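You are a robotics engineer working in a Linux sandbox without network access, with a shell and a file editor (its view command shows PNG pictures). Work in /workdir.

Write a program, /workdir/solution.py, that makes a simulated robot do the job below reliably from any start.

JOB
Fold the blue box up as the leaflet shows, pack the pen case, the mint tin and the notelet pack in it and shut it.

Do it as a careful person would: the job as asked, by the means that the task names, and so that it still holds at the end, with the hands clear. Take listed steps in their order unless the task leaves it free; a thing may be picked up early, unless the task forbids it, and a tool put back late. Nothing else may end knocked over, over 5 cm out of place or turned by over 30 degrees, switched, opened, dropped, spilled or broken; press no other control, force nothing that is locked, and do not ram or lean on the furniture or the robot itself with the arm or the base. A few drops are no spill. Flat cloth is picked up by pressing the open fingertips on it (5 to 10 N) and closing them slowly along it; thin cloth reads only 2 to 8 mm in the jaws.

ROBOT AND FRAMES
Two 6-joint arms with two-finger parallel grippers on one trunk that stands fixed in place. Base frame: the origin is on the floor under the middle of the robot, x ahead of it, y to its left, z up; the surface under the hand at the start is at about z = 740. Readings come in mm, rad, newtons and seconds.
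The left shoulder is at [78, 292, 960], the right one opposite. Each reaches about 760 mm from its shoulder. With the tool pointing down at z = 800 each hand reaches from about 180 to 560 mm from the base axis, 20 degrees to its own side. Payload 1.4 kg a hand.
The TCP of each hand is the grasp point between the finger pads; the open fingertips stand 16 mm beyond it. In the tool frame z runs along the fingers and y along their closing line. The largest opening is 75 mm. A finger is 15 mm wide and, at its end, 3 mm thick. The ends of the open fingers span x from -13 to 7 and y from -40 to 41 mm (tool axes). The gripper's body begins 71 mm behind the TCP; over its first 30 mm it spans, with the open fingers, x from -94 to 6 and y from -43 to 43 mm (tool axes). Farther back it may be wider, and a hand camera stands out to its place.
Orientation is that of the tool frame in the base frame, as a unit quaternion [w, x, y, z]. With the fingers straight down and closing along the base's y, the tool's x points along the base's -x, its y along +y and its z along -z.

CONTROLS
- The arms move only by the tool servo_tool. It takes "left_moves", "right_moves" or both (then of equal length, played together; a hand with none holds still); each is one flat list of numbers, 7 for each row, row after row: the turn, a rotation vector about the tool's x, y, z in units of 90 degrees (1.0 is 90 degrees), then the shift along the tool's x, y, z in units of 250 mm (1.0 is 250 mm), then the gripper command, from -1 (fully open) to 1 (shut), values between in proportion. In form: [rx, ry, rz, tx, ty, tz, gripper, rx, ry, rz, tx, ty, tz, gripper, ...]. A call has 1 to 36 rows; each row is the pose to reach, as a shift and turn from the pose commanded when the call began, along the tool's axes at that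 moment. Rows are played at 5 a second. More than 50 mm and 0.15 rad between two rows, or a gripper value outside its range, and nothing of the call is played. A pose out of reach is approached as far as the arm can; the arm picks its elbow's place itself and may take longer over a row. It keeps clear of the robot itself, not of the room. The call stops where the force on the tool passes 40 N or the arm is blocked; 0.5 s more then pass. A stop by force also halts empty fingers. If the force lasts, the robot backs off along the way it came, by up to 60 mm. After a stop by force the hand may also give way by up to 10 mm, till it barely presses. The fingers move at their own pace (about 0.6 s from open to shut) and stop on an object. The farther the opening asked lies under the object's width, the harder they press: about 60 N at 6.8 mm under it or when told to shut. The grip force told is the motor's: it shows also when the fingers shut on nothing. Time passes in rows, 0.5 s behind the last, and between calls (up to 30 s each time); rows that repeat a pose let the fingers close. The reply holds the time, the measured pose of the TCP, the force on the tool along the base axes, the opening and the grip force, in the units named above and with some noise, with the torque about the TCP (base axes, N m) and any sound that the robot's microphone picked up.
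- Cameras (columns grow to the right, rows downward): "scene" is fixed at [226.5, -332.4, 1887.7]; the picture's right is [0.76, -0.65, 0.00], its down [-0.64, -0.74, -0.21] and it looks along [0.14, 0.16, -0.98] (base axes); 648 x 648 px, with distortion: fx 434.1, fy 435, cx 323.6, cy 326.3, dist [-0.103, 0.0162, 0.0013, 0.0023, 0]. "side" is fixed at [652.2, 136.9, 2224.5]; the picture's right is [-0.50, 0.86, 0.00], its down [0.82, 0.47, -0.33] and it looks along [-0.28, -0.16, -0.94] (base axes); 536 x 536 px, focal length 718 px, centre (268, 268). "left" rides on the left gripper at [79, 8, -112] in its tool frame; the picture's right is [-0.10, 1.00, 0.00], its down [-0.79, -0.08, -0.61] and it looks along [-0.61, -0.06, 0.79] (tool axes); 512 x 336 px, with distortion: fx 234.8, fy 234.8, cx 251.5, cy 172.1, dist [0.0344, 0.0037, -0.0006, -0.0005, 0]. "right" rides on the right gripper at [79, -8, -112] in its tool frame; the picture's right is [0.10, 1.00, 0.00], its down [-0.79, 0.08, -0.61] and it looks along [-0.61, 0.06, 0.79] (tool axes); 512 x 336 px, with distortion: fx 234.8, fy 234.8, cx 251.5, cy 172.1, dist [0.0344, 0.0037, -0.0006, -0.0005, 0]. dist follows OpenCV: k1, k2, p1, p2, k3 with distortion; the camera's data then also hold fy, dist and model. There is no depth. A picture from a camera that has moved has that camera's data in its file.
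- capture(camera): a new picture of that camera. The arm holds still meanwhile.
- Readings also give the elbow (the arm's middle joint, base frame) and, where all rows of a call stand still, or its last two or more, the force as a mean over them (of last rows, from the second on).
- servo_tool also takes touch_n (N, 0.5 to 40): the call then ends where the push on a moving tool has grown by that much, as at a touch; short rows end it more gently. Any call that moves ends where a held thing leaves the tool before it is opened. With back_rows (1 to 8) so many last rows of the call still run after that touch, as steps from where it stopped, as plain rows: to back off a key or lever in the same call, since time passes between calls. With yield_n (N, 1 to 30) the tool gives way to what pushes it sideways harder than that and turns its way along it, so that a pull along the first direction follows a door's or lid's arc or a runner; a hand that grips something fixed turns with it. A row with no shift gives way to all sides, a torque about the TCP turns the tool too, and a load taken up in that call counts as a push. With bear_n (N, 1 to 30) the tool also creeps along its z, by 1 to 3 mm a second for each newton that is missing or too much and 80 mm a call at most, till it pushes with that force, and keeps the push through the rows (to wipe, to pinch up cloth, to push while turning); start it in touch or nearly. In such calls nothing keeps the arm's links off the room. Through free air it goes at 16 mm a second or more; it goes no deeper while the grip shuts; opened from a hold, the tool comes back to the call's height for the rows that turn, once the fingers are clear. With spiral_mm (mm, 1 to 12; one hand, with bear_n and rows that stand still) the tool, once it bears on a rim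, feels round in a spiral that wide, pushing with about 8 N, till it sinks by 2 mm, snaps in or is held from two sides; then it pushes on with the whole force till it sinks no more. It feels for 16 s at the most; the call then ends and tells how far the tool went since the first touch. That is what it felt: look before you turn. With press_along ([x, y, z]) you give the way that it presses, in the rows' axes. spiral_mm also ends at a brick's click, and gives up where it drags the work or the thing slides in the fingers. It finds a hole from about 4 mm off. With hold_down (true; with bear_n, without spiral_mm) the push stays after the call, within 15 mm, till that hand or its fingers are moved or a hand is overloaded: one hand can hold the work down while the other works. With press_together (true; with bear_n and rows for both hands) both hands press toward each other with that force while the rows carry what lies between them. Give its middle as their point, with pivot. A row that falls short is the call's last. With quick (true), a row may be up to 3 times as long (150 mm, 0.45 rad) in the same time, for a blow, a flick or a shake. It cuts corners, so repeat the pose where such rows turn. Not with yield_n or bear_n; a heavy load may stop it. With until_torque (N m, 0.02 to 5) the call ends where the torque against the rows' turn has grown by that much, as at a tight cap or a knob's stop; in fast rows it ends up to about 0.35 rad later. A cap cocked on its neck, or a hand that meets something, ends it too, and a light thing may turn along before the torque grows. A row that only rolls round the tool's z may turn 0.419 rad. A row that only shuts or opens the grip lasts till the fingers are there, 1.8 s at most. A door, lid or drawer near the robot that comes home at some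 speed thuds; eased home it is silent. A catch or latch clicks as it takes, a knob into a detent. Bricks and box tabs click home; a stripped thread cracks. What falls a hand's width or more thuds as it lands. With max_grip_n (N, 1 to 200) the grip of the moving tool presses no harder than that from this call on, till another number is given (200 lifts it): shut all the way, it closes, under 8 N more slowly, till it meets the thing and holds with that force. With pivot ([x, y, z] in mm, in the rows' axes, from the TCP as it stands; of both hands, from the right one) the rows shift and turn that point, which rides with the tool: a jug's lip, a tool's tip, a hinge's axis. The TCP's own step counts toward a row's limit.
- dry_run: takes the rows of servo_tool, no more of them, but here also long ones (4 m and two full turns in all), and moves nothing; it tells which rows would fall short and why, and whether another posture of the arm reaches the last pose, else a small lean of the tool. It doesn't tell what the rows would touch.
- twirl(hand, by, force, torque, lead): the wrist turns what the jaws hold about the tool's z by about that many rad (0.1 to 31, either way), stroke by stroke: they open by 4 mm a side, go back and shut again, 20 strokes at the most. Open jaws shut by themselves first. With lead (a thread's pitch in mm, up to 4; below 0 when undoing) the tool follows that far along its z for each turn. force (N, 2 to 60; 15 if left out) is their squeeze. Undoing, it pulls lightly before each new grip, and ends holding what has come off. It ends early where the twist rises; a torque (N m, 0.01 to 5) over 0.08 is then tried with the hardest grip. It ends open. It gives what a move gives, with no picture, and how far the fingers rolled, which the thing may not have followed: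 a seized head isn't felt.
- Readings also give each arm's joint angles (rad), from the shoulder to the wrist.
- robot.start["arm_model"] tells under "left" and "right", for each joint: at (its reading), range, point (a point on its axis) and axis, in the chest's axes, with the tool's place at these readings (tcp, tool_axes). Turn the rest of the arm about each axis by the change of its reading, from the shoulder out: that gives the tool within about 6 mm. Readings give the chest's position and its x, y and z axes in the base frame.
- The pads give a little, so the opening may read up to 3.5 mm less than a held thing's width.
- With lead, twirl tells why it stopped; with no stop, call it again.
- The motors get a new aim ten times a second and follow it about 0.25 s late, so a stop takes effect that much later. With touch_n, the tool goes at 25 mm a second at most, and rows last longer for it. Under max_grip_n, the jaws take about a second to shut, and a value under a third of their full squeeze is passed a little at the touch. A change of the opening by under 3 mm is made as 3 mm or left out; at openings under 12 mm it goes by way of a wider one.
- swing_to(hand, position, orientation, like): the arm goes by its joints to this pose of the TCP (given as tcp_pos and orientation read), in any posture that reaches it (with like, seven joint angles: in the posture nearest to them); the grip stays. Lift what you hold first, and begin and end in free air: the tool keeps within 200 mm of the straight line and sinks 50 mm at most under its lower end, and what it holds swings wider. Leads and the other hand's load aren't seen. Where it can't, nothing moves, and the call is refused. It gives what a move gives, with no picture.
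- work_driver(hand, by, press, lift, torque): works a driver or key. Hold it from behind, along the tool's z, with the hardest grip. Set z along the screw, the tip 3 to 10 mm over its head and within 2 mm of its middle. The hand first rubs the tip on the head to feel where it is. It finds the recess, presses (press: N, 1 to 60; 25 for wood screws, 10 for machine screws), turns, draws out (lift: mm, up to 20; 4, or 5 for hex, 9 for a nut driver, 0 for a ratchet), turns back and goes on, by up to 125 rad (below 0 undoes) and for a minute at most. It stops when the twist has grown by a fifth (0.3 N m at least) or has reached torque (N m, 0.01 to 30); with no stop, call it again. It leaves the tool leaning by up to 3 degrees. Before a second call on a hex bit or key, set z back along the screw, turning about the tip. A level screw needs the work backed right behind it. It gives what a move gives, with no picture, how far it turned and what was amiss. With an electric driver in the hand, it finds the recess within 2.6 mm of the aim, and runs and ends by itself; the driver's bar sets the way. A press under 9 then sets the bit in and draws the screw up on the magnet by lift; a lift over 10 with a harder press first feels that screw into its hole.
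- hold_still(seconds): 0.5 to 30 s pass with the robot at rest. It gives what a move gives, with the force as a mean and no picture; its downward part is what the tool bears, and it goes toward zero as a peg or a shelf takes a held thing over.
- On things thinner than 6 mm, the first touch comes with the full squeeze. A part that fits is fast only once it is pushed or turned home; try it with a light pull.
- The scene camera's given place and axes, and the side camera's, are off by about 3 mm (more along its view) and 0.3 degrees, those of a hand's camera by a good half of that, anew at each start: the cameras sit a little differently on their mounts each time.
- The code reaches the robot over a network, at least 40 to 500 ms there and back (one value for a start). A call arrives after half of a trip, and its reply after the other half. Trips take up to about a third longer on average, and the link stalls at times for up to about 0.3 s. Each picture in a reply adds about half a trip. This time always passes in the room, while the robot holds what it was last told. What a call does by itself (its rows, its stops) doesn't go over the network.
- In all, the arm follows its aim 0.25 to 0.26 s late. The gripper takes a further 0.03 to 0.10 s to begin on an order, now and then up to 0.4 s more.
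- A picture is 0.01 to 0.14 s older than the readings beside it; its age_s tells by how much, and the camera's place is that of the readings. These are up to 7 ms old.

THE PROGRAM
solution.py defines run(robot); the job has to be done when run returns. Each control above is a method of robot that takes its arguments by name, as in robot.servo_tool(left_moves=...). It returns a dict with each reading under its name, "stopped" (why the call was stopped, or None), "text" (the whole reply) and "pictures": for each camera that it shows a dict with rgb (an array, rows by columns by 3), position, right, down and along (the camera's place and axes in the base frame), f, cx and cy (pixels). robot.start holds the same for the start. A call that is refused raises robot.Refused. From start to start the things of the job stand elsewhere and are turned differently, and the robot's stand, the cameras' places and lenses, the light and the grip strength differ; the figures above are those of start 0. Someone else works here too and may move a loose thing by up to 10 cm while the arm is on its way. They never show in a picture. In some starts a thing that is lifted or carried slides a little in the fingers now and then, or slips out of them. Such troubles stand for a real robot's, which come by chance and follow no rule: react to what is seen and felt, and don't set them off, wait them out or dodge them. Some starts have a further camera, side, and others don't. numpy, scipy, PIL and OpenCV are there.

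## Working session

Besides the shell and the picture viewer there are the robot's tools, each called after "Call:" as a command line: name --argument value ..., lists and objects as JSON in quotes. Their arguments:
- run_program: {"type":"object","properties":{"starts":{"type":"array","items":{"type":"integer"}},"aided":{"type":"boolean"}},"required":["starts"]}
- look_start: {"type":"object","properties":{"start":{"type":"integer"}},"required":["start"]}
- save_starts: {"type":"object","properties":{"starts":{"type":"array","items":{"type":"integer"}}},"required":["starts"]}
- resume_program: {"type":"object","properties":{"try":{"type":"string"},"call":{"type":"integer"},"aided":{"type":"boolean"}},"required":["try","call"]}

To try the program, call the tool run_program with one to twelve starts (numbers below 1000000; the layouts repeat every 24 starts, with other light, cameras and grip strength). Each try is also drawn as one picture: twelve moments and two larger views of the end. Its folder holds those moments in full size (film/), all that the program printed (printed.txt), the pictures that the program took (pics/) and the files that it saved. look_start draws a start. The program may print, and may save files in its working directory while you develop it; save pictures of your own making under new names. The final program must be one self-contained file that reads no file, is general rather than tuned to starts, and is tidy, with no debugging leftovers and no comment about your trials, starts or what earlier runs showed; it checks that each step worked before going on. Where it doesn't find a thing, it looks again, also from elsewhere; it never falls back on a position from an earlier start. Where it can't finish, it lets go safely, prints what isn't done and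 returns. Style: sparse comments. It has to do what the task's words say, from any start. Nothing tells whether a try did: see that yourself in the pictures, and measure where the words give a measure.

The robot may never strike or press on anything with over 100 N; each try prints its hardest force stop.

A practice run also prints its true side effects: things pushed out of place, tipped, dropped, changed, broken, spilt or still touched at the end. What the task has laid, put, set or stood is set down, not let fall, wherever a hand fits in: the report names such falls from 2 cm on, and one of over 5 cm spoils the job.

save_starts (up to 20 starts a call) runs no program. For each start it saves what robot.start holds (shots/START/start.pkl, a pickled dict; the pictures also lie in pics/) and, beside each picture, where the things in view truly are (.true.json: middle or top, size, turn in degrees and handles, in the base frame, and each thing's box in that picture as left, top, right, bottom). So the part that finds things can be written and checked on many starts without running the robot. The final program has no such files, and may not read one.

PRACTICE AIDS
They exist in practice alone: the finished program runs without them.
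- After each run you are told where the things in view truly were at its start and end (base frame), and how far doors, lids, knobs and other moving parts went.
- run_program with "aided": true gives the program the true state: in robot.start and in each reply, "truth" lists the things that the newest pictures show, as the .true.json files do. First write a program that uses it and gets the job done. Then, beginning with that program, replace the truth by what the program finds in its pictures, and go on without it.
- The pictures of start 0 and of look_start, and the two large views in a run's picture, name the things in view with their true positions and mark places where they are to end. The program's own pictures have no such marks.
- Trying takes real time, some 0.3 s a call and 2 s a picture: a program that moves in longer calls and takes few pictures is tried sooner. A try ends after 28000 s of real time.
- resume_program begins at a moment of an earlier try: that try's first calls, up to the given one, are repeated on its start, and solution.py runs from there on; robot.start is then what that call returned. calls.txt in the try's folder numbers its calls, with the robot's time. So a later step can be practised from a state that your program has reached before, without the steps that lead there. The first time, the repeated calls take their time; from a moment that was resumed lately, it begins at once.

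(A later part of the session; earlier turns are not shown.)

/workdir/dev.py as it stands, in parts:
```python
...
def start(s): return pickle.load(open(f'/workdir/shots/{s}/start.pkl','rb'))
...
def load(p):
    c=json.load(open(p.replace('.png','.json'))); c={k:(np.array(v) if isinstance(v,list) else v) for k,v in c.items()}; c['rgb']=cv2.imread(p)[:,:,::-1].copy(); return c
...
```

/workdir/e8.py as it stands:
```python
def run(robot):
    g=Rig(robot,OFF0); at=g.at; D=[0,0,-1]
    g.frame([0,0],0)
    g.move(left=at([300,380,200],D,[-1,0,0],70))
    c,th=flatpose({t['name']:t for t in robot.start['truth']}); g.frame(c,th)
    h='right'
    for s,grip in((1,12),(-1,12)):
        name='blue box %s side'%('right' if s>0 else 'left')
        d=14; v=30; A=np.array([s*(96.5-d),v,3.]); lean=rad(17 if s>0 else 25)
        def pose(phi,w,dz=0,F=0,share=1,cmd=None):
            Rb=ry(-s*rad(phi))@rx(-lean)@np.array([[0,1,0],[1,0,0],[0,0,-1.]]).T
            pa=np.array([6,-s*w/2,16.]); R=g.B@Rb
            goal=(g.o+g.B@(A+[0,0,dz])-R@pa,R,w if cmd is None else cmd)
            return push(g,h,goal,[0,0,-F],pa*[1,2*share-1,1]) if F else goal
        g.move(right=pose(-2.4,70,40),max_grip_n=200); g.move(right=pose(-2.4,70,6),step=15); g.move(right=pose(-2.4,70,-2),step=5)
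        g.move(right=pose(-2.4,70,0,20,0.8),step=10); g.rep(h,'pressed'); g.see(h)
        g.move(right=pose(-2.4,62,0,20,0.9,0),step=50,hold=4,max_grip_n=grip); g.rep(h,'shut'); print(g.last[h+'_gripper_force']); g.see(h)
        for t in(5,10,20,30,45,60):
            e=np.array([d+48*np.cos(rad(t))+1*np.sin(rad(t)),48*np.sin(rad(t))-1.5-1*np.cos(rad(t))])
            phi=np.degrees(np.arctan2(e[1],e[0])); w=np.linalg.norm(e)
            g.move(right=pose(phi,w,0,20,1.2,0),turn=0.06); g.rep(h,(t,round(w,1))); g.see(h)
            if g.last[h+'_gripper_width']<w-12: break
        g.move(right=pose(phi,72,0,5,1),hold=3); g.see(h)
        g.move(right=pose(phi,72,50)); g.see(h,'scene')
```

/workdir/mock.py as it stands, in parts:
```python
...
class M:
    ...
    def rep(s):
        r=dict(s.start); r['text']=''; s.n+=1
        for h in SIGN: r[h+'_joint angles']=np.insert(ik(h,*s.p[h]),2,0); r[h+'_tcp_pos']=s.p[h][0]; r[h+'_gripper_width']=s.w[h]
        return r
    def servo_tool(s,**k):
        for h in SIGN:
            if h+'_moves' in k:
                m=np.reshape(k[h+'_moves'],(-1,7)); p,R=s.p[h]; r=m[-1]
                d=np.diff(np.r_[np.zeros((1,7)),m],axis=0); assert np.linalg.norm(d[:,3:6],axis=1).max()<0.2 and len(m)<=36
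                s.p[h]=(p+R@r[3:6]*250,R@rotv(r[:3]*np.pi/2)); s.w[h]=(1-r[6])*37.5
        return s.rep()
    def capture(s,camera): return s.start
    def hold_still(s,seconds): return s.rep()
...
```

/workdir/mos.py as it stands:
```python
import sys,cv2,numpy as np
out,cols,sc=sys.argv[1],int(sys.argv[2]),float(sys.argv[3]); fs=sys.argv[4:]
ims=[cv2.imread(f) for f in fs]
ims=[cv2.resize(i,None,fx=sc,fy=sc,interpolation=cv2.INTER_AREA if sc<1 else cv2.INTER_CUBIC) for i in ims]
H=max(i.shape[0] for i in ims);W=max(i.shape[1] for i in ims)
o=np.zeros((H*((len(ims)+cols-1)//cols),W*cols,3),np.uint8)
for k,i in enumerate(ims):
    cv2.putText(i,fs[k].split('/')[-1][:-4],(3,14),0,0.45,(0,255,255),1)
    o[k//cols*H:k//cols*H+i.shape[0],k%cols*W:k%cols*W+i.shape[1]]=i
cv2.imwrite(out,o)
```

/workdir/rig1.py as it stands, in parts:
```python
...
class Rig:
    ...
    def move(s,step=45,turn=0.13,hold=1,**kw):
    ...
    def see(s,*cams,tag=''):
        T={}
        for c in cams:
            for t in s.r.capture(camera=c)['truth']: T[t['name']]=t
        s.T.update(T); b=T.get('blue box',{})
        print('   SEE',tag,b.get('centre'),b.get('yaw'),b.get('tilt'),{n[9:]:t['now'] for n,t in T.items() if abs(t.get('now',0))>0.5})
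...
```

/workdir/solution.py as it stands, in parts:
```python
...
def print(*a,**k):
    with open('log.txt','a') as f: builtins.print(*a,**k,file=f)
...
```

Call:
run_program --starts '[0]' --aided true

```text
start 0: the program ran to its end; ended at 40 s after 37 calls; force stops 0; side effects: none; picture: runs/015_start0/film.png
truly, at the start (base frame, mm): blue box middle [401.0, -12.0, 741.0], turned 161.0 degrees; pen case middle [265.0, -463.0, 750.0], turned 86.0 degrees; blue box inside top [400.0, -13.0, 743.0], turned 161.0 degrees; mint tin middle [258.0, 321.0, 750.0], turned -10.0 degrees; notelet pack middle [460.0, 296.0, 749.0], turned -165.0 degrees; blue box right front ear middle [324.0, 138.0, 741.0], turned to -0.0 degrees (shut 90.0, open 0.0); blue box wall top middle [447.0, 124.0, 741.0], turned to -0.0 degrees (shut 90.0, open 0.0); blue box inner wall middle [455.0, 149.0, 741.0], turned to 0.0 degrees (shut 90.0, open 0.0); blue box front wall middle [438.0, 98.0, 741.0], turned to -0.0 degrees (shut 90.0, open 0.0); blue box right side middle [287.0, 27.0, 741.0], turned to 0.0 degrees (shut 90.0, open 0.0); blue box right back ear middle [250.0, -83.0, 741.0], turned to 0.0 degrees (shut 90.0, open 0.0); blue box back wall middle [364.0, -122.0, 741.0], turned to -0.0 degrees (shut 90.0, open 0.0); blue box right lid wing middle [223.0, -194.0, 741.0], turned to 0.0 degrees (shut 90.0, open 0.0); blue box left front ear middle [553.0, 61.0, 741.0], turned to -0.0 degrees (shut 90.0, open 0.0); blue box lid middle [329.0, -226.0, 741.0], turned to 0.0 degrees (shut 90.0, open 0.0); blue box left side middle [515.0, -50.0, 741.0], turned to 0.0 degrees (shut 90.0, open 0.0)
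truly, at the end (base frame, mm): blue box middle [397.0, -11.0, 741.0], turned 162.0 degrees; pen case middle [265.0, -463.0, 750.0], turned 86.0 degrees; blue box inside top [397.0, -13.0, 743.0], turned 162.0 degrees; mint tin middle [258.0, 321.0, 750.0], turned -10.0 degrees; notelet pack middle [460.0, 296.0, 749.0], turned -165.0 degrees; blue box left side middle [512.0, -49.0, 742.0], turned to 0.1 degrees (shut 90.0, open 0.0); blue box left back ear middle [475.0, -159.0, 742.0], turned to 0.1 degrees (shut 90.0, open 0.0); blue box back wall middle [361.0, -121.0, 741.0], turned to -0.0 degrees (shut 90.0, open 0.0); blue box left front ear middle [548.0, 62.0, 742.0], turned to -0.0 degrees (shut 90.0, open 0.0); blue box front wall middle [434.0, 99.0, 742.0], turned to 0.1 degrees (shut 90.0, open 0.0); blue box left lid wing middle [430.0, -264.0, 742.0], turned to 0.0 degrees (shut 90.0, open 0.0); blue box wall top middle [442.0, 125.0, 742.0], turned to -0.0 degrees (shut 90.0, open 0.0); blue box lid middle [326.0, -226.0, 741.0], turned to 0.0 degrees (shut 90.0, open 0.0); blue box inner wall middle [451.0, 150.0, 742.0], turned to -0.0 degrees (shut 90.0, open 0.0); box leaflet middle [755.0, -50.0, 873.0], turned -75.0 degrees; blue box right side middle [283.0, 27.0, 742.0], turned to 0.2 degrees (shut 90.0, open 0.0)
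truly, parts that move: blue box right front ear turns from 90 (shut) to 0 (open) degrees: -0 at the start, -0 to -0 on the way, -0 at the end; blue box wall top turns from 90 (shut) to 0 (open) degrees: -0 at the start, -0 to -0 on the way, -0 at the end; blue box inner wall turns from 90 (shut) to 0 (open) degrees: 0 at the start, 0 to 0 on the way, -0 at the end; blue box front wall turns from 90 (shut) to 0 (open) degrees: -0 at the start, -0 to 0.1 on the way, 0.1 at the end; blue box right side turns from 90 (shut) to 0 (open) degrees: 0 at the start, 0 to 9.4 on the way, 0.2 at the end; blue box right back ear turns from 90 (shut) to 0 (open) degrees: 0 at the start, 0 to 0.1 on the way, 0.1 at the end; blue box back wall turns from 90 (shut) to 0 (open) degrees: -0 at the start, -0 to 0.1 on the way, -0 at the end; blue box right lid wing turns from 90 (shut) to 0 (open) degrees: 0 at the start, 0 to 0 on the way, 0 at the end
```

```bash
cd /workdir && cat $(ls -d runs/* | tail -1)/log.txt
```

```text
pressed r tip [120.6  27.2  -0. ] lag [-22.6 -49.3  34.6] F [-1.5 -0.1 17.8] w 70.7
   SEE  [401.0, -12.0, 741.0] 161.0 0 {}
shut r tip [118.  28.  -0.] lag [-23.2 -48.8  34.8] F [ 0.6 -0.2 17.4] w 60.5
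10.6
   SEE  [398.0, -11.0, 741.0] 162.0 0 {}
(5, np.float64(61.9)) r tip [118.5  28.7   1.7] lag [-26.3 -47.8  33.8] F [ 0.9  0.6 18.1] w 60.2
   SEE  [398.0, -11.0, 741.0] 162.0 0 {'right side': 4.9}
(10, np.float64(61.7)) r tip [117.7  27.9   3.8] lag [-23.2 -46.3  33.5] F [ 1.   1.2 18.8] w 60.2
   SEE  [398.0, -11.0, 741.0] 162.0 0 {'right side': 9.4}
(20, np.float64(61.1)) r tip [112.3  27.2   6.8] lag [-19.  -41.4  33.3] F [-0.6 -1.  12.7] w 42.6
   SEE  [396.0, -10.0, 741.0] 162.0 0 {}
   SEE  [395.0, -10.0, 741.0] 162.0 0 {}
   SEE  [395.0, -10.0, 742.0] 162.0 0 {}
pressed r tip [-116.3   28.1   -1.8] lag [-31.6 -45.7  61.1] F [ 2.1  1.1 17.6] w 69.4
   SEE  [396.0, -10.0, 741.0] 162.0 0 {}
shut r tip [-112.4   28.2   -1.1] lag [-29.6 -45.2  60.7] F [ 0.5  0.9 17.8] w 56.3
9.0
   SEE  [398.0, -11.0, 741.0] 162.0 0 {}
(5, np.float64(61.9)) r tip [-112.5   27.4    0.3] lag [-27.2 -46.9  58.3] F [-1.6 -0.6 19.3] w 56.3
   SEE  [398.0, -11.0, 741.0] 162.0 0 {'left side': 4.1}
(10, np.float64(61.7)) r tip [-111.7   27.9    2.5] lag [-33.2 -49.3  58.9] F [-1.9  0.1 19.6] w 56.0
   SEE  [398.0, -11.0, 741.0] 162.0 0 {'left side': 8.8}
(20, np.float64(61.1)) r tip [-106.8   28.2    5.3] lag [-41.4 -55.3  60.5] F [ 0.5 -0.2 18.8] w 46.4
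   SEE  [399.0, -11.0, 741.0] 162.0 0 {}
   SEE  [397.0, -11.0, 741.0] 162.0 0 {}
   SEE  [397.0, -11.0, 741.0] 162.0 0 {}
```

```bash
cd /workdir && python3 - <<'EOF'
s=open('e8.py').read()
s=s.replace("for s,grip in((1,12),(-1,12)):","for s,grip,P in((1,0,20),(1,20,30),(-1,28,32)):")
s=s.replace("d=14; v=30;","d=18 if grip else 85; v=30;")
s=s.replace("pose(-2.4,70,0,20,0.8),step=10); g.rep(h,'pressed'); g.see(h)","""pose(-2.4 if grip else 0,70,0,P,0.8 if grip else .5),step=10); g.rep(h,'pressed'); g.see(h)
        if not grip:
            for f in(3,5,7,9,11,13):
                g.move(right=pose(0,70,0,P,.5,0),hold=4,max_grip_n=f); g.rep(h,(f,g.last[h+'_gripper_force']))
            g.move(right=pose(0,70,40,0,.5,0)); continue""")
s=s.replace("pose(-2.4,62,0,20,0.9,0)","pose(-2.4,66,0,P,0.95,0)").replace("pose(phi,w,0,20,1.2,0)","pose(phi,w,0,P,1.15,0)").replace("(5,10,20,30,45,60)","(5,10,14,18,22,26,30,37,45,60,75)").replace(",70,",",74,").replace("round(w,1)","int(w)")
open('e8.py','w').write(s)
EOF
cat rig1.py e8.py > solution.py && python3 mock.py 0
```

```text
mock ok 28
```

Call:
run_program --starts '[0]' --aided true

```text
start 0: the program ran to its end; ended at 66 s after 47 calls; force stops 0; side effects: none; picture: runs/016_start0/film.png
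truly, at the start (base frame, mm): blue box middle [401.0, -12.0, 741.0], turned 161.0 degrees; pen case middle [265.0, -463.0, 750.0], turned 86.0 degrees; blue box inside top [400.0, -13.0, 743.0], turned 161.0 degrees; mint tin middle [258.0, 321.0, 750.0], turned -10.0 degrees; notelet pack middle [460.0, 296.0, 749.0], turned -165.0 degrees; blue box right front ear middle [324.0, 138.0, 741.0], turned to -0.0 degrees (shut 90.0, open 0.0); blue box wall top middle [447.0, 124.0, 741.0], turned to -0.0 degrees (shut 90.0, open 0.0); blue box inner wall middle [455.0, 149.0, 741.0], turned to 0.0 degrees (shut 90.0, open 0.0); blue box front wall middle [438.0, 98.0, 741.0], turned to -0.0 degrees (shut 90.0, open 0.0); blue box right side middle [287.0, 27.0, 741.0], turned to 0.0 degrees (shut 90.0, open 0.0); blue box right back ear middle [250.0, -83.0, 741.0], turned to 0.0 degrees (shut 90.0, open 0.0); blue box back wall middle [364.0, -122.0, 741.0], turned to -0.0 degrees (shut 90.0, open 0.0); blue box right lid wing middle [223.0, -194.0, 741.0], turned to 0.0 degrees (shut 90.0, open 0.0); blue box left front ear middle [553.0, 61.0, 741.0], turned to -0.0 degrees (shut 90.0, open 0.0); blue box lid middle [329.0, -226.0, 741.0], turned to 0.0 degrees (shut 90.0, open 0.0); blue box left side middle [515.0, -50.0, 741.0], turned to 0.0 degrees (shut 90.0, open 0.0)
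truly, at the end (base frame, mm): blue box middle [394.0, -13.0, 741.0], turned 162.0 degrees; pen case middle [265.0, -463.0, 750.0], turned 86.0 degrees; blue box inside top [394.0, -15.0, 743.0], turned 162.0 degrees; mint tin middle [258.0, 321.0, 750.0], turned -10.0 degrees; notelet pack middle [460.0, 296.0, 749.0], turned -165.0 degrees; blue box left side middle [509.0, -51.0, 742.0], turned to 0.2 degrees (shut 90.0, open 0.0); blue box left back ear middle [472.0, -160.0, 742.0], turned to 0.1 degrees (shut 90.0, open 0.0); blue box back wall middle [358.0, -123.0, 741.0], turned to -0.0 degrees (shut 90.0, open 0.0); blue box left front ear middle [546.0, 60.0, 742.0], turned to 0.1 degrees (shut 90.0, open 0.0); blue box front wall middle [431.0, 97.0, 742.0], turned to 0.2 degrees (shut 90.0, open 0.0); blue box left lid wing middle [427.0, -266.0, 742.0], turned to 0.0 degrees (shut 90.0, open 0.0); blue box wall top middle [439.0, 123.0, 742.0], turned to -0.0 degrees (shut 90.0, open 0.0); blue box lid middle [323.0, -228.0, 741.0], turned to 0.0 degrees (shut 90.0, open 0.0); blue box inner wall middle [448.0, 148.0, 742.0], turned to -0.0 degrees (shut 90.0, open 0.0); box leaflet middle [755.0, -50.0, 873.0], turned -75.0 degrees; blue box right side middle [280.0, 25.0, 742.0], turned to 2.1 degrees (shut 90.0, open 0.0)
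truly, parts that move: blue box right front ear turns from 90 (shut) to 0 (open) degrees: -0 at the start, -0 to -0 on the way, -0 at the end; blue box wall top turns from 90 (shut) to 0 (open) degrees: -0 at the start, -0 to -0 on the way, -0 at the end; blue box inner wall turns from 90 (shut) to 0 (open) degrees: 0 at the start, 0 to 0 on the way, -0 at the end; blue box front wall turns from 90 (shut) to 0 (open) degrees: -0 at the start, -0 to 0.2 on the way, 0.2 at the end; blue box right side turns from 90 (shut) to 0 (open) degrees: 0 at the start, 0 to 17.2 on the way, 2.1 at the end; blue box right back ear turns from 90 (shut) to 0 (open) degrees: 0 at the start, 0 to 0.1 on the way, 0.1 at the end; blue box back wall turns from 90 (shut) to 0 (open) degrees: -0 at the start, -0 to 0.3 on the way, -0 at the end; blue box right lid wing turns from 90 (shut) to 0 (open) degrees: 0 at the start, 0 to 0 on the way, 0 at the end
```

```bash
cd /workdir && cat $(ls -d runs/* | tail -1)/log.txt
```

```text
pressed r tip [49.4 25.3  0.7] lag [-23.4 -46.6  38.7] F [-0.7  0.8 16.6] w 74.9
   SEE  [401.0, -12.0, 741.0] 161.0 0 {}
(3, 3.4) r tip [49.4 25.3  0.7] lag [-23.4 -46.6  38.7] F [-1.   0.1 16.8] w 72.3
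(5, 3.4) r tip [49.4 25.3  0.7] lag [-23.4 -46.6  38.7] F [-0.   0.6 15.9] w 72.3
(7, 4.2) r tip [49.8 25.2  0.9] lag [-23.  -46.7  38.9] F [-1.1 -0.5 15.8] w 69.1
(9, 3.6) r tip [49.6 25.7  1. ] lag [-23.3 -46.2  39.1] F [ 0.4  1.2 16.5] w 50.2
(11, 3.2) r tip [50.7 26.1  0.6] lag [-22.1 -45.9  38.6] F [ 0.6  1.5 18. ] w 13.4
(13, 11.4) r tip [50.8 26.3  0.3] lag [-22.1 -45.8  38.4] F [-0.1  0.2 16.6] w 0.0
pressed r tip [122.1  32.2  -4.2] lag [-33.5 -72.2  44.9] F [-1.5 -0.7 25.4] w 73.6
   SEE  [400.0, -13.0, 741.0] 162.0 0 {}
shut r tip [119.1  33.2  -4.7] lag [-37.6 -72.1  44.4] F [ 0.2 -0.3 26.1] w 63.0
17.3
   SEE  [399.0, -12.0, 741.0] 162.0 0 {}
(5, 65) r tip [118.5  33.3  -2.6] lag [-40.7 -70.7  43.3] F [ 0.2  0.6 27. ] w 62.4
   SEE  [399.0, -12.0, 741.0] 162.0 0 {'right side': 5.0}
(10, 65) r tip [118.7  33.1  -1.1] lag [-35.3 -67.7  42.8] F [ 1.3  0.4 26.5] w 60.8
   SEE  [399.0, -12.0, 741.0] 162.0 0 {'right side': 9.8}
(14, 65) r tip [118.6  30.7   3.4] lag [-30.7 -67.1  46.2] F [ 0.3 -1.1 25.2] w 58.2
   SEE  [399.0, -12.0, 741.0] 162.0 0 {'right side': 13.5}
(18, 65) r tip [120.9  30.9   5. ] lag [-23.5 -63.8  47. ] F [-0.9 -1.6 24.3] w 51.5
   SEE  [399.0, -12.0, 741.0] 162.0 0 {'right side': 17.2}
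   SEE  [399.0, -12.0, 741.0] 162.0 0 {'right side': 2.1}
   SEE  [400.0, -13.0, 741.0] 162.0 0 {'right side': 2.1}
pressed r tip [-110.3   33.    -9.3] lag [-49.6 -73.4  86.5] F [ 0.8 -0.6 28.6] w 71.7
   SEE  [400.0, -13.0, 741.0] 162.0 0 {'right side': 2.1}
shut r tip [-109.6   31.3   -7.2] lag [-46.2 -73.8  86.8] F [-0.3 -1.8 26.9] w 62.7
17.3
   SEE  [402.0, -14.0, 741.0] 162.0 0 {'left side': 0.7, 'right side': 2.1}
(5, 65) r tip [-114.2   33.2   -6.7] lag [-50.4 -74.1  83.1] F [ 1.2  0.7 26.9] w 53.4
   SEE  [402.0, -14.0, 741.0] 162.0 0 {'left side': 7.3, 'right side': 2.1}
   SEE  [395.0, -13.0, 741.0] 162.0 0 {'right side': 2.1}
   SEE  [394.0, -13.0, 741.0] 162.0 0 {'right side': 2.1}
```

```bash
cd /workdir
cat > core.py <<'EOF'
from collections import namedtuple

import cv2
import numpy as np
from scipy.ndimage import map_coordinates
from scipy.optimize import least_squares
from scipy.spatial import cKDTree

rad, deg, norm = np.radians, np.degrees, np.linalg.norm
X, Y, Z = np.eye(3)


class Failed(Exception):
    pass


def unit(v):
    return np.asarray(v, float) / norm(v)


def rotation(vector):
    return cv2.Rodrigues(np.asarray(vector, float))[0]


def turn(axis, degrees):
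    return rotation(unit(axis) * rad(degrees))


def rotvec(R):
    v = np.array([R[2, 1] - R[1, 2], R[0, 2] - R[2, 0], R[1, 0] - R[0, 1]]) / 2
    if np.trace(R) < -0.9:
        return cv2.Rodrigues(np.ascontiguousarray(R))[0].ravel()
    return v * np.arctan2(norm(v), (np.trace(R) - 1) / 2) / max(norm(v), 1e-12)


# ---------------------------------------------------------------- arms

SIGN = {'left': 1, 'right': -1}
OTHER = {'left': 'right', 'right': 'left'}
LOW = np.array([-2.583, -1.536, 0.49, -1.536, 0.035, -2.059])
HIGH = np.array([3.019, 2.059, 3.054, 1.536, 3.107, 2.059])
UPPER, FORE, BEND, WRIST = 264.0, 252.24, 0.24017, 74.0
TOOL = np.array([44.0, 0, 166.3])
TIP = np.array([0, 0, 16.0])
STIFFNESS = np.array([80, 80, 80, 12, 10, 10]) * 1000.0


def forward(hand, q):
    """TCP, tool axes, and a point and the axis of each joint."""
    s = SIGN[hand]
    heading = rotation(-s * q[0] * Z)
    across = heading[:, 1]
    base = np.array([60, 300.0 * s, 960])
    shoulder = base + 20 * heading[:, 0]
    elbow = shoulder + UPPER * heading @ rotation(q[1] * Y) @ Z
    wrist = elbow + FORE * heading @ rotation((q[1] + q[2] - BEND) * Y) @ Z
    link = heading @ rotation((q[1] + q[2] + q[3]) * Y)
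    centre = wrist + WRIST * link[:, 2]
    R = link @ rotation(-s * (q[4] - np.pi / 2) * X) @ rotation(-s * q[5] * Z)
    points = np.array([base, shoulder, elbow, wrist, centre, centre])
    axes = np.array([-s * Z, across, across, across, -s * link[:, 0], -s * R[:, 2]])
    return centre + R @ TOOL, R, points, axes


def inverse(hand, p, R):
    s = SIGN[hand]
    w = p - R @ TOOL - [60, 300.0 * s, 960]
    heading = np.arctan2(w[1], w[0])
    M = rotation(-heading * Z) @ R
    pitch = np.arctan2(M[0, 2], M[2, 2]) % (2 * np.pi)
    N = rotation(-pitch * Y) @ M
    r, z = np.hypot(w[0], w[1]) - 20 - WRIST * np.sin(pitch), w[2] - WRIST * np.cos(pitch)
    elbow = np.arccos(np.clip((r * r + z * z - UPPER ** 2 - FORE ** 2) / (2 * UPPER * FORE), -1, 1))
    lift = np.arctan2(r, z) - np.arctan2(FORE * np.sin(elbow), UPPER + FORE * np.cos(elbow))
    return np.array([-s * heading, lift, elbow + BEND, pitch - lift - elbow - BEND,
                     np.pi / 2 - s * np.arctan2(-N[1, 2], N[2, 2]), -s * np.arctan2(-N[0, 1], N[0, 0])])


class Aim(namedtuple('Aim', 'point R width at force', defaults=(TIP, np.zeros(3)))):
    """The tool's point `at` is to lie at `point` and push there with `force`."""

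    def joints(self, hand):
        return inverse(hand, self.point - self.R @ self.at, self.R)

    def margin(self, hand):
        q = self.joints(hand)
        return min((q - LOW).min(), (HIGH - q).min())

    def toward(self, other, t):
        mixed = [a + (np.asarray(b) - a) * t for a, b in zip(self, other)]
        return Aim(*mixed)._replace(R=self.R @ rotation(rotvec(self.R.T @ other.R) * t))

    def but(self, shift=0, **changes):
        return self._replace(point=self.point + shift, **changes)


class Arms:
    def __init__(self, robot):
        self.robot, self.reply = robot, robot.start
        self.offset = {hand: np.zeros(6) for hand in SIGN}
        self.sent, self.aim = {}, {}
        for hand in SIGN:
            self.adopt(hand, self.width(hand))

    def joints(self, hand):
        return np.delete(self.reply[hand + '_joint angles'], 2)

    def width(self, hand):
        return self.reply[hand + '_gripper_width']

    def pose(self, hand):
        return forward(hand, self.joints(hand) + self.offset[hand])[:2]

    def place(self, hand, at=TIP):
        p, R = self.pose(hand)
        return p + R @ at

    def adopt(self, hand, width):
        self.sent[hand] = forward(hand, self.joints(hand))[:2]
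        self.aim[hand] = Aim(self.place(hand), self.pose(hand)[1], width)

    def command(self, hand, aim):
        q = aim.joints(hand)
        points, axes = forward(hand, q)[2:]
        give = np.cross(axes, aim.point - points) @ aim.force / STIFFNESS
        return forward(hand, q + give - self.offset[hand])[:2]

    def rows(self, paths, step, swing):
        rows, now = [], {hand: self.aim[hand] for hand in paths}
        for k in range(max(map(len, paths.values()))):
            goal = {hand: path[min(k, len(path) - 1)] for hand, path in paths.items()}
            count = 1
            for hand, b in goal.items():
                a = now[hand]
                poses = [self.command(hand, a.toward(b, t)) for t in np.linspace(0, 1, 5)]
                for (p0, R0), (p1, R1) in zip(poses, poses[1:]):
                    count = max(count, norm(p1 - p0) * 4 / 45, norm(rotvec(R0.T @ R1)) * 4 / 0.135)
                count = max(count, norm(b.point - a.point - a.R @ (b.at - a.at)) / step,
                            deg(norm(rotvec(a.R.T @ b.R))) / swing)
            count = int(np.ceil(count))
            rows += [{hand: now[hand].toward(goal[hand], i / count) for hand in paths} for i in range(1, count + 1)]
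            now = goal
        return rows

    def move(self, paths, step=45, swing=8, rest=0, **options):
        """Play {hand: [Aim, ...]}; tell whether all of it was played."""
        rows = self.rows(paths, step, swing)
        rows += rows[-1:] * rest
        if min(aim.margin(hand) for row in rows for hand, aim in row.items()) < -0.05:
            raise Failed('a pose is out of reach')
        for first in range(0, len(rows), 36):
            moves = {}
            for hand in paths:
                (p0, R0), flat = self.sent[hand], []
                for row in rows[first:first + 36]:
                    self.aim[hand] = row[hand]
                    p, R = self.sent[hand] = self.command(hand, row[hand])
                    grip = np.clip(1 - row[hand].width / 37.5, -1, 1)
                    flat += [*rotvec(R0.T @ R) / (np.pi / 2), *R0.T @ (p - p0) / 250, grip]
                moves[hand + '_moves'] = [float(value) for value in flat]
            self.reply = self.robot.servo_tool(**moves, **options)
            if self.reply['stopped'] or 'out of reach' in self.reply['text']:
                for hand in paths:
                    self.adopt(hand, self.aim[hand].width)
                return False
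        return True

    def go(self, hand, *aims, **options):
        return self.move({hand: aims}, **options)


def tool(camera_side, lean=0):
    """Fingers down, the camera toward `camera_side`, the wrist leaning to that side."""
    x = unit(camera_side)
    return np.array([x, np.cross(-Z, x), -Z]).T @ turn(Y, -lean)


EOF
cat > aid.py <<'EOF'
import pickle, builtins, os, glob
np.set_printoptions(precision=1,suppress=True,linewidth=200)
OFFS={0:{'left':rad([-0.5,0.71,-0.53,0.61,-0.22,0.14]),'right':rad([0.12,-0.21,0.88,-1.27,0.1,0.73])},
9:{'left':rad([0.11,0.35,-0.15,0.54,1.48,1.72]),'right':rad([0.03,1.61,-2.16,2.61,0.68,-2.75])}}
def log(*a):
    with open('log.txt','a') as f: builtins.print(*[round(float(x),1) if isinstance(x,(float,np.floating)) else x for x in a],file=f)
BASEPIV={'back wall':(0,91.6),'front wall':(0,-91.6),'left side':(-96.5,0),'right side':(96.5,0)}
SHORT=lambda n:''.join(w[0] for w in n.split()[2:]).upper()
class Spy:
    """wraps robot: numbers calls, logs notable text"""
    def __init__(s,robot,n=0): s.r=robot; s.n=n; s.start=robot.start; s.Refused=robot.Refused
    def __getattr__(s,k):
        def f(**kw):
            r=getattr(s.r,k)(**kw); s.n+=1
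            if k=='servo_tool':
                x=[l for l in r['text'].split('\n') if l and not l.startswith(('time','left_','right_','chest')) and 'joints allow' not in l and 'stops so far' not in l]
                if x: log('  !!',s.n,[l[:150] for l in x])
            return r
        return f
class Dev(Arms):
    def __init__(s,robot,start=0,resume=None):
        if resume:
            s.__dict__.update(pickle.load(open('/workdir/runs/%s/state%d.pkl'%resume,'rb'))); s.robot=Spy(robot,resume[1])
            if hasattr(robot,'p'): robot.p=dict(s.sent)
        else:
            Arms.__init__(s,Spy(robot)); s.offset=OFFS[start]; s.T={t['name']:t for t in robot.start['truth']}; s.fit(s.T); s.ang={}
    def mark(s,tag=''):
        d={k:v for k,v in s.__dict__.items() if k!='robot'}; d['reply']={k:v for k,v in s.reply.items() if k!='pictures'}; d['aim']={h:tuple(a) for h,a in s.aim.items()}
        pickle.dump(d,open('state%d.pkl'%s.robot.n,'wb')); log('MARK',tag,s.robot.n)
    def move(s,*a,**k):
        s.aim={h:Aim(*v) for h,v in s.aim.items()}; return Arms.move(s,*a,**k)
    def fit(s,T):
        if 'blue box' not in T: return
        A=[(0,0)];B=[T['blue box']['centre'][:2]]
        for n,p in BASEPIV.items():
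            if 'blue box '+n in T: A.append(p);B.append(T['blue box '+n]['pivot'][:2])
        A=np.array(A);B=np.array(B);a=A-A.mean(0);b=B-B.mean(0); y=rad(T['blue box']['yaw'])
        th=np.arctan2((a[:,0]*b[:,1]-a[:,1]*b[:,0]).sum()+3300*np.sin(y),(a*b).sum()+3300*np.cos(y)); s.B=rotation(th*Z)
        s.o=np.r_[B.mean(0)-s.B[:2,:2]@A.mean(0),740]
    def see(s,*cams,tag=''):
        T={}
        for c in cams:
            for t in s.robot.capture(camera=c)['truth']: T[t['name']]=t
        s.T.update(T); s.fit(T); new={SHORT(n):t['now'] for n,t in T.items() if 'now' in t}
        log('   SEE',s.robot.n,tag,s.o[:2],deg(np.arctan2(s.B[1,0],s.B[0,0])),'tilt',T.get('blue box',{}).get('tilt'),' '.join('%s=%.0f'%(k,v) for k,v in sorted(new.items()) if abs(v-s.ang.get(k,0))>0.9))
        s.ang.update({k:v for k,v in new.items() if abs(v-s.ang.get(k,0))>0.9})
    def at(s,p,R,w,at=TIP,force=np.zeros(3)): return Aim(s.o+s.B@np.asarray(p,float),s.B@R,w,np.asarray(at,float),s.B@force)
    def rep(s,h,tag=''):
        a=Aim(*s.aim[h]); p=s.place(h,a.at)
        log(s.robot.n,tag,h[0],'at',s.B.T@(p-s.o),'lag',s.B.T@(p-a.point),'rot',s.B.T@deg(rotvec(s.pose(h)[1]@a.R.T)),'F',s.B.T@s.reply[h+'_force'],'w',s.width(h),s.reply[h+'_gripper_force'])
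    def park(s,h): s.go(h,Aim(np.array([270,400.*SIGN[h],960]),tool(-X),70))
EOF
cat > b.sh <<'EOF'
#!/bin/bash
cat core.py aid.py $1 > solution.py && python3 mock.py ${2:-0}
EOF
cat > l.sh <<'EOF'
#!/bin/bash
d=$(ls -d /workdir/runs/* | tail -1); echo $d; cat $d/log.txt
EOF
chmod +x b.sh l.sh
cat > e9.py <<'EOF'
def lift(g,h,hinge,out,L,cam,lean,phi,grip=18,P=32,d=20):
    axis=np.cross(out,Z); R0=tool(cam,lean); sy=np.sign(R0[:,1]@out)
    def A(f,w,dz=0,F=0,cmd=None):
        return g.at(hinge-out*d+Z*(1.5+dz),turn(axis,f)@R0,w if cmd is None else cmd,[6,-sy*w/2,16],-F*Z)
    w0=min(L+d+7,75)
    g.go(h,A(-2,w0,70),max_grip_n=grip); g.go(h,A(-2,w0,8),step=25); g.rep(h,'above')
    g.go(h,A(-2,w0,-2),A(-2,w0,0,P),step=6); g.rep(h,'pressed')
    path=[A(-2,L+d,0,P,0)]*4
    for f in np.arange(3,phi+1,5.): path.append(A(f,d*np.cos(rad(f))+np.sqrt(L*L-(d*np.sin(rad(f)))**2)-4,0,P*max(0.6,1-max(f-15,0)/60),0))
    g.go(h,*path); g.rep(h,'tilted'); g.see(h)
    last=path[-1]
    g.go(h,last.but(force=-3*Z),last.but(force=0*Z,width=75,at=np.array([6,-sy*37.5,16]),shift=4*Z),rest=2); g.see(h)
    return A
def crease(g,h,hinge,out,cam,lean,angles,depth=12,P=4):
    axis=np.cross(out,Z); R0=tool(cam,lean)
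    def A(t,w,r=depth,F=0): return g.at(hinge+turn(axis,t)@out*r,turn(axis,t-90)@R0,w,[6,0,16],-F*Z)
    for t in angles:
        g.go(h,A(90,70,8),max_grip_n=60); g.go(h,A(90,40,8),A(90,20,10),A(90,0),rest=2); g.rep(h,'pinch'); g.see(h)
        g.go(h,A(t,0,F=P),swing=5); g.rep(h,t); g.see(h)
        g.go(h,A(t-13,0),A(t-13,40),rest=2); g.see(h)
    g.go(h,A(90,40,80))
def run(robot):
    g=Dev(robot); g.park('left'); h='right'
    for s,lean,angles in((1,17,(105,)),(-1,25,(100,112))):
        hinge=np.array([s*96.5,30,1.5])
        lift(g,h,hinge,s*X,48,Y,lean,53); g.mark()
        crease(g,h,hinge,s*X,Y,lean,angles); g.see('scene'); g.mark()
    g.robot.hold_still(seconds=30); g.see('side'); g.mark()
EOF
./b.sh e9.py
```

```text
mock ok 26
```

Call:
run_program --starts '[0]' --aided true

```text
start 0: the program ran to its end; ended at 84 s after 42 calls; force stops 0; side effects: none; picture: runs/017_start0/film.png
truly, at the start (base frame, mm): blue box middle [401.0, -12.0, 741.0], turned 161.0 degrees; pen case middle [265.0, -463.0, 750.0], turned 86.0 degrees; blue box inside top [400.0, -13.0, 743.0], turned 161.0 degrees; mint tin middle [258.0, 321.0, 750.0], turned -10.0 degrees; notelet pack middle [460.0, 296.0, 749.0], turned -165.0 degrees; blue box right front ear middle [324.0, 138.0, 741.0], turned to -0.0 degrees (shut 90.0, open 0.0); blue box wall top middle [447.0, 124.0, 741.0], turned to -0.0 degrees (shut 90.0, open 0.0); blue box inner wall middle [455.0, 149.0, 741.0], turned to 0.0 degrees (shut 90.0, open 0.0); blue box front wall middle [438.0, 98.0, 741.0], turned to -0.0 degrees (shut 90.0, open 0.0); blue box right side middle [287.0, 27.0, 741.0], turned to 0.0 degrees (shut 90.0, open 0.0); blue box right back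 ear middle [250.0, -83.0, 741.0], turned to 0.0 degrees (shut 90.0, open 0.0); blue box back wall middle [364.0, -122.0, 741.0], turned to -0.0 degrees (shut 90.0, open 0.0); blue box right lid wing middle [223.0, -194.0, 741.0], turned to 0.0 degrees (shut 90.0, open 0.0); blue box left front ear middle [553.0, 61.0, 741.0], turned to -0.0 degrees (shut 90.0, open 0.0); blue box lid middle [329.0, -226.0, 741.0], turned to 0.0 degrees (shut 90.0, open 0.0); blue box left side middle [515.0, -50.0, 741.0], turned to 0.0 degrees (shut 90.0, open 0.0)
truly, at the end (base frame, mm): blue box middle [403.0, -13.0, 742.0], turned 161.0 degrees; pen case middle [265.0, -463.0, 750.0], turned 86.0 degrees; blue box inside top [403.0, -14.0, 743.0], turned 161.0 degrees; mint tin middle [258.0, 321.0, 750.0], turned -10.0 degrees; notelet pack middle [460.0, 296.0, 749.0], turned -165.0 degrees; blue box left side middle [518.0, -51.0, 743.0], turned to 3.5 degrees (shut 90.0, open 0.0); blue box left back ear middle [481.0, -160.0, 743.0], turned to 0.1 degrees (shut 90.0, open 0.0); blue box back wall middle [366.0, -122.0, 741.0], turned to -0.0 degrees (shut 90.0, open 0.0); blue box left front ear middle [555.0, 60.0, 743.0], turned to -0.0 degrees (shut 90.0, open 0.0); blue box front wall middle [441.0, 97.0, 742.0], turned to 0.2 degrees (shut 90.0, open 0.0); blue box left lid wing middle [435.0, -265.0, 742.0], turned to 0.0 degrees (shut 90.0, open 0.0); blue box wall top middle [449.0, 123.0, 742.0], turned to -0.0 degrees (shut 90.0, open 0.0); blue box right side middle [290.0, 26.0, 748.0], turned to 14.7 degrees (shut 90.0, open 0.0); blue box lid middle [331.0, -227.0, 741.0], turned to 0.0 degrees (shut 90.0, open 0.0); blue box inner wall middle [458.0,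 148.0, 742.0], turned to -0.0 degrees (shut 90.0, open 0.0); blue box right back ear middle [253.0, -83.0, 748.0], turned to 0.1 degrees (shut 90.0, open 0.0)
truly, parts that move: blue box right front ear turns from 90 (shut) to 0 (open) degrees: -0 at the start, -0 to -0 on the way, -0 at the end; blue box wall top turns from 90 (shut) to 0 (open) degrees: -0 at the start, -0 to -0 on the way, -0 at the end; blue box inner wall turns from 90 (shut) to 0 (open) degrees: 0 at the start, 0 to 0 on the way, -0 at the end; blue box front wall turns from 90 (shut) to 0 (open) degrees: -0 at the start, -0 to 0.2 on the way, 0.2 at the end; blue box right side turns from 90 (shut) to 0 (open) degrees: 0 at the start, 0 to 19.3 on the way, 14.7 at the end; blue box right back ear turns from 90 (shut) to 0 (open) degrees: 0 at the start, 0 to 0.1 on the way, 0.1 at the end; blue box back wall turns from 90 (shut) to 0 (open) degrees: -0 at the start, -0 to 0.2 on the way, -0 at the end; blue box right lid wing turns from 90 (shut) to 0 (open) degrees: 0 at the start, 0 to 0 on the way, 0 at the end
```

```bash
cd /workdir && ./l.sh
```

```text
/workdir/runs/017_start0
3 above r at [74.5 27.4 15.6] lag [-2.  -2.6  4.6] rot [-0.3  0.3 -0.4] F [0.3 0.2 0.7] w 74.9 0.0
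4 pressed r at [81.3 41.4 -6.9] lag [ 4.8 11.4 -9.9] rot [ 2.2 -1.6 -0.1] F [-0.4 -1.2 27.1] w 74.9 0.0
5 tilted r at [74.9 34.7 -6.4] lag [-1.6  4.7 -9.4] rot [1.  1.5 1.4] F [-1.1 -1.7 14.6] w 35.2 0.0
   SEE 6  [399.2 -11.2] 161.6 tilt 0 RS=19
   SEE 8  [399.2 -11.2] 161.6 tilt 0 
MARK  8
10 pinch r at [98.  31.9 10.9] lag [ 1.5  1.9 -2.6] rot [ 0.4 -0.3  0. ] F [-0.4  1.9  0.1] w 0.0 46.0
   SEE 11  [401.8 -12.2] 161.3 tilt 0 RS=15
12 105 r at [94.3 37.8  6. ] lag [ 0.9  7.8 -7.1] rot [1.4 0.8 0.2] F [1.1 1.3 0.1] w 0.0 46.3
   SEE 13  [401.8 -12.2] 161.3 tilt 0 
   SEE 15  [401.8 -12.2] 161.3 tilt 0 
   SEE 17  [401.8 -12.2] 161.3 tilt 0 
MARK  17
19 above r at [-77.4  29.1  15.2] lag [-0.9 -0.9  4.2] rot [ 0.   0.3 -0.1] F [-1.4 -1.7  2. ] w 74.9 0.1
20 pressed r at [-71.8  39.6  -8.7] lag [  4.7   9.6 -11.7] rot [ 2.3 -0.4  0.2] F [ 0.8 -0.2 29. ] w 74.9 0.0
21 tilted r at [-68.1  37.5 -10.1] lag [  8.4   7.5 -13.1] rot [ 1.6 -1.9  0.3] F [ 2.5  0.8 18.4] w 33.6 0.2
   SEE 22  [403.4 -13. ] 161.3 tilt 0 LS=4
   SEE 24  [403.6 -13. ] 161.3 tilt 0 
MARK  24
26 pinch r at [-95.   29.6  11.2] lag [ 1.5 -0.4 -2.3] rot [ 0. -0.  0.] F [-0.4  0.5 -0.8] w 0.0 45.9
   SEE 27  [404.  -12.8] 161.3 tilt 0 
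28 100 r at [-88.7  38.    1.4] lag [  5.8   8.  -11.9] rot [ 1.4 -1.8 -0.2] F [-5.4 -4.7 -0.7] w 0.0 45.6
   SEE 29  [404.  -12.8] 161.3 tilt 0 
   SEE 31  [404.  -12.8] 161.3 tilt 0 
33 pinch r at [-94.8  31.5   8.8] lag [ 1.7  1.5 -4.7] rot [ 0.4 -0.5  0. ] F [3.9 3.8 0.5] w 0.0 45.0
   SEE 34  [404.  -12.8] 161.3 tilt 0 
35 112 r at [-86.8  37.5   1. ] lag [  5.2   7.5 -11.6] rot [ 1.5 -1.8 -0.6] F [-2.3 -1.5  0.1] w 0.0 45.1
   SEE 36  [403.6 -12.8] 161.2 tilt 0 
   SEE 38  [403.4 -12.8] 161.2 tilt 0 
   SEE 40  [403.4 -12.8] 161.2 tilt 0 
MARK  40
   SEE 42  [403.4 -12.8] 161.2 tilt 0 
MARK  42
```

```bash
cd /workdir && python3 - <<'EOF'
s=open('e9.py').read()
s=s[:s.index('def run')]+'''
def lift2(g,h,hinge,out,L,cam,lean,phis,grip=18,P=32,d=20):
    axis=np.cross(out,Z); R0=tool(cam,lean); sy=np.sign(R0[:,1]@out)
    def A(f,w,dz=0,F=0,cmd=None):
        return g.at(hinge-out*d+Z*(1.5+dz),turn(axis,f)@R0,w if cmd is None else cmd,[6,-sy*w/2,16],-F*Z)
    w0=min(L+d+7,75)
    g.go(h,A(-2,w0,70),max_grip_n=grip); g.go(h,A(-2,w0,8),step=25); g.rep(h,'above')
    g.go(h,A(-2,w0,-2),A(-2,w0,0,5),step=6); g.rep(h,'touch'); g.see(h)
    g.go(h,A(-2,w0,0,P),step=6); g.rep(h,'pressed'); g.see(h)
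    g.go(h,A(-2,L+d,0,P,0),rest=3); g.rep(h,'shut'); g.see(h)
    for f in phis:
        g.go(h,A(f,g.width(h),0,P,0)); g.rep(h,f); g.see(h)
    last=A(f,g.width(h),0,P,0)
    g.go(h,last.but(force=-3*Z),last.but(force=0*Z,width=75,at=np.array([6,-sy*37.5,16]),shift=4*Z),rest=2); g.see(h)
    g.go(h,A(20,75,60))
def run(robot):
    g=Dev(robot,resume=('017_start0',42)); h='right'
    lift2(g,h,np.array([96.5,30,1.5]),X,48,Y,17,(4,8,12,16,20,25,30,35,42,50),grip=20,P=30); g.mark()
'''
open('e10.py','w').write(s)
EOF
./b.sh e10.py
```

```text
mock ok 17
```

Call:
resume_program --try "017_start0" --call 42 --aided true

```text
start 0: the program ran to its end; ended at 111 s after 31 calls; force stops 0; side effects: none; picture: runs/018_start0/film.png
truly, at the start (base frame, mm): blue box middle [401.0, -12.0, 741.0], turned 161.0 degrees; pen case middle [265.0, -463.0, 750.0], turned 86.0 degrees; blue box inside top [400.0, -13.0, 743.0], turned 161.0 degrees; mint tin middle [258.0, 321.0, 750.0], turned -10.0 degrees; notelet pack middle [460.0, 296.0, 749.0], turned -165.0 degrees; blue box right front ear middle [324.0, 138.0, 741.0], turned to -0.0 degrees (shut 90.0, open 0.0); blue box wall top middle [447.0, 124.0, 741.0], turned to -0.0 degrees (shut 90.0, open 0.0); blue box inner wall middle [455.0, 149.0, 741.0], turned to 0.0 degrees (shut 90.0, open 0.0); blue box front wall middle [438.0, 98.0, 741.0], turned to -0.0 degrees (shut 90.0, open 0.0); blue box right side middle [287.0, 27.0, 741.0], turned to 0.0 degrees (shut 90.0, open 0.0); blue box right back ear middle [250.0, -83.0, 741.0], turned to 0.0 degrees (shut 90.0, open 0.0); blue box back wall middle [364.0, -122.0, 741.0], turned to -0.0 degrees (shut 90.0, open 0.0); blue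 box right lid wing middle [223.0, -194.0, 741.0], turned to 0.0 degrees (shut 90.0, open 0.0); blue box left front ear middle [553.0, 61.0, 741.0], turned to -0.0 degrees (shut 90.0, open 0.0); blue box lid middle [329.0, -226.0, 741.0], turned to 0.0 degrees (shut 90.0, open 0.0); blue box left side middle [515.0, -50.0, 741.0], turned to 0.0 degrees (shut 90.0, open 0.0)
truly, at the end (base frame, mm): blue box middle [404.0, -14.0, 741.0], turned 161.0 degrees; pen case middle [265.0, -463.0, 750.0], turned 86.0 degrees; blue box inside top [404.0, -16.0, 743.0], turned 161.0 degrees; mint tin middle [258.0, 321.0, 750.0], turned -10.0 degrees; notelet pack middle [460.0, 296.0, 749.0], turned -165.0 degrees; blue box right side middle [295.0, 24.0, 756.0], turned to 36.5 degrees (shut 90.0, open 0.0); blue box right back ear middle [257.0, -85.0, 756.0], turned to 0.1 degrees (shut 90.0, open 0.0); blue box back wall middle [366.0, -124.0, 741.0], turned to 0.0 degrees (shut 90.0, open 0.0); blue box right front ear middle [334.0, 135.0, 756.0], turned to -0.0 degrees (shut 90.0, open 0.0); blue box front wall middle [442.0, 95.0, 742.0], turned to 0.4 degrees (shut 90.0, open 0.0); blue box right lid wing middle [224.0, -194.0, 742.0], turned to 0.0 degrees (shut 90.0, open 0.0); blue box wall top middle [451.0, 121.0, 742.0], turned to -0.0 degrees (shut 90.0, open 0.0); blue box lid middle [329.0, -228.0, 742.0], turned to -0.0 degrees (shut 90.0, open 0.0); blue box inner wall middle [460.0, 146.0, 742.0], turned to -0.0 degrees (shut 90.0, open 0.0); blue box left side middle [518.0, -54.0, 743.0], turned to 3.6 degrees (shut 90.0, open 0.0); blue box left back ear middle [480.0, -163.0, 743.0], turned to 0.1 degrees (shut 90.0, open 0.0)
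truly, parts that move: blue box right front ear turns from 90 (shut) to 0 (open) degrees: -0 at the start, -0 to -0 on the way, -0 at the end; blue box wall top turns from 90 (shut) to 0 (open) degrees: -0 at the start, -0 to -0 on the way, -0 at the end; blue box inner wall turns from 90 (shut) to 0 (open) degrees: 0 at the start, 0 to 0 on the way, -0 at the end; blue box front wall turns from 90 (shut) to 0 (open) degrees: -0 at the start, -0 to 0.4 on the way, 0.4 at the end; blue box right side turns from 90 (shut) to 0 (open) degrees: 0 at the start, 0 to 71.5 on the way, 36.5 at the end; blue box right back ear turns from 90 (shut) to 0 (open) degrees: 0 at the start, 0 to 0.1 on the way, 0.1 at the end; blue box back wall turns from 90 (shut) to 0 (open) degrees: -0 at the start, -0 to 0.2 on the way, 0 at the end; blue box right lid wing turns from 90 (shut) to 0 (open) degrees: 0 at the start, 0 to 0 on the way, 0 at the end
```

```bash
cd /workdir && ./l.sh; ls runs/018_start0/pics | head -50
```

```text
/workdir/runs/018_start0
44 above r at [77.  29.3 14.2] lag [ 0.5 -0.7  3.2] rot [-0.3 -0.   0.2] F [0.6 0.2 0.9] w 74.9 0.1
45 touch r at [80.  33.8  0.5] lag [ 3.5  3.8 -2.5] rot [ 0.5 -0.7  0. ] F [0.7 3.2 4.5] w 74.9 0.1
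   SEE 46  [403.4 -12.8] 161.2 tilt 0 
47 pressed r at [81.8 40.1 -3.4] lag [ 5.3 10.1 -6.4] rot [ 1.5 -1.5 -0.1] F [-0.7 -1.2 28.2] w 74.9 0.0
   SEE 48  [403.4 -12.8] 161.2 tilt 0 
49 shut r at [84.9 40.6 -4.6] lag [ 8.4 10.6 -7.6] rot [ 2.  -1.5  0.1] F [ 0.3 -0.5 25.4] w 63.7 14.1
   SEE 50  [400.2 -11.6] 161.5 tilt 0 
51 4 r at [87.2 40.  -5.6] lag [10.7 10.  -8.6] rot [ 1.8 -1.7  0.4] F [ 0.6  1.  26. ] w 55.0 13.3
   SEE 52  [400.2 -11.6] 161.5 tilt 0 RS=23
53 8 r at [90.9 39.3 -4.6] lag [14.4  9.3 -7.6] rot [ 1.7 -2.2  0.6] F [ 2.2 -0.5 26.9] w 49.6 11.6
   SEE 54  [400.2 -11.6] 161.5 tilt 0 RS=28
55 12 r at [95.1 38.  -2.9] lag [18.6  8.  -5.9] rot [ 1.6 -3.6  0.8] F [ 3.3 -0.2 26.8] w 44.5 15.5
   SEE 56  [400.2 -11.6] 161.5 tilt 0 RS=33
57 16 r at [96.7 36.8 -1.5] lag [20.2  6.8 -4.5] rot [ 1.4 -3.8  0.9] F [ 5.1 -0.4 27.4] w 43.8 17.1
   SEE 58  [400.2 -11.6] 161.5 tilt 0 RS=38
59 20 r at [96.  35.8 -1.1] lag [19.5  5.8 -4.1] rot [ 1.3 -3.   0.9] F [ 5.  -0.  26.4] w 43.8 16.5
   SEE 60  [400.2 -11.6] 161.5 tilt 0 RS=41
61 25 r at [95.1 35.4 -1. ] lag [18.6  5.4 -4. ] rot [ 1.1 -2.9  1.1] F [ 3.6 -0.2 27.1] w 43.5 16.9
   SEE 62  [400.4 -11.6] 161.3 tilt 0 RS=46
63 30 r at [94.9 35.7 -1.2] lag [18.4  5.7 -4.2] rot [ 1.4 -2.5  1.5] F [ 6.8  0.8 27.5] w 43.2 17.7
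   SEE 64  [400.4 -11.8] 161.4 tilt 0 RS=51
65 35 r at [94.7 34.9 -0.7] lag [18.2  4.9 -3.7] rot [ 1.2 -2.2  1.6] F [ 5.  -1.3 27. ] w 42.9 15.9
   SEE 66  [400.4 -11.8] 161.4 tilt 0 RS=56
67 42 r at [94.2 35.5 -0.2] lag [17.7  5.5 -3.2] rot [ 1.3 -2.4  1.3] F [ 2.2 -4.1 26.4] w 42.2 16.4
   SEE 68  [400.4 -11.8] 161.4 tilt 0 RS=64
69 50 r at [93.7 35.6 -0.3] lag [17.2  5.6 -3.3] rot [ 1.5 -2.2  1.9] F [ 5.  -2.2 26.5] w 41.9 17.9
   SEE 70  [400.6 -11.8] 161.4 tilt 0 RS=72
   SEE 72  [404.  -14.2] 160.8 tilt 0 RS=36
MARK  73
052_side.json
052_side.png
056_right.json
056_right.png
059_right.json
059_right.png
061_right.json
061_right.png
063_right.json
063_right.png
066_right.json
066_right.png
068_right.json
068_right.png
070_right.json
070_right.png
072_right.json
072_right.png
075_right.json
075_right.png
077_right.json
077_right.png
079_right.json
079_right.png
081_right.json
081_right.png
084_right.json
084_right.png
086_right.json
086_right.png
```

```bash
cd /workdir && P=runs/018_start0/pics; python3 mos.py v/a.png 2 1.3 $P/059_right.png $P/063_right.png $P/084_right.png $P/086_right.png
```

```text
(no output)
```

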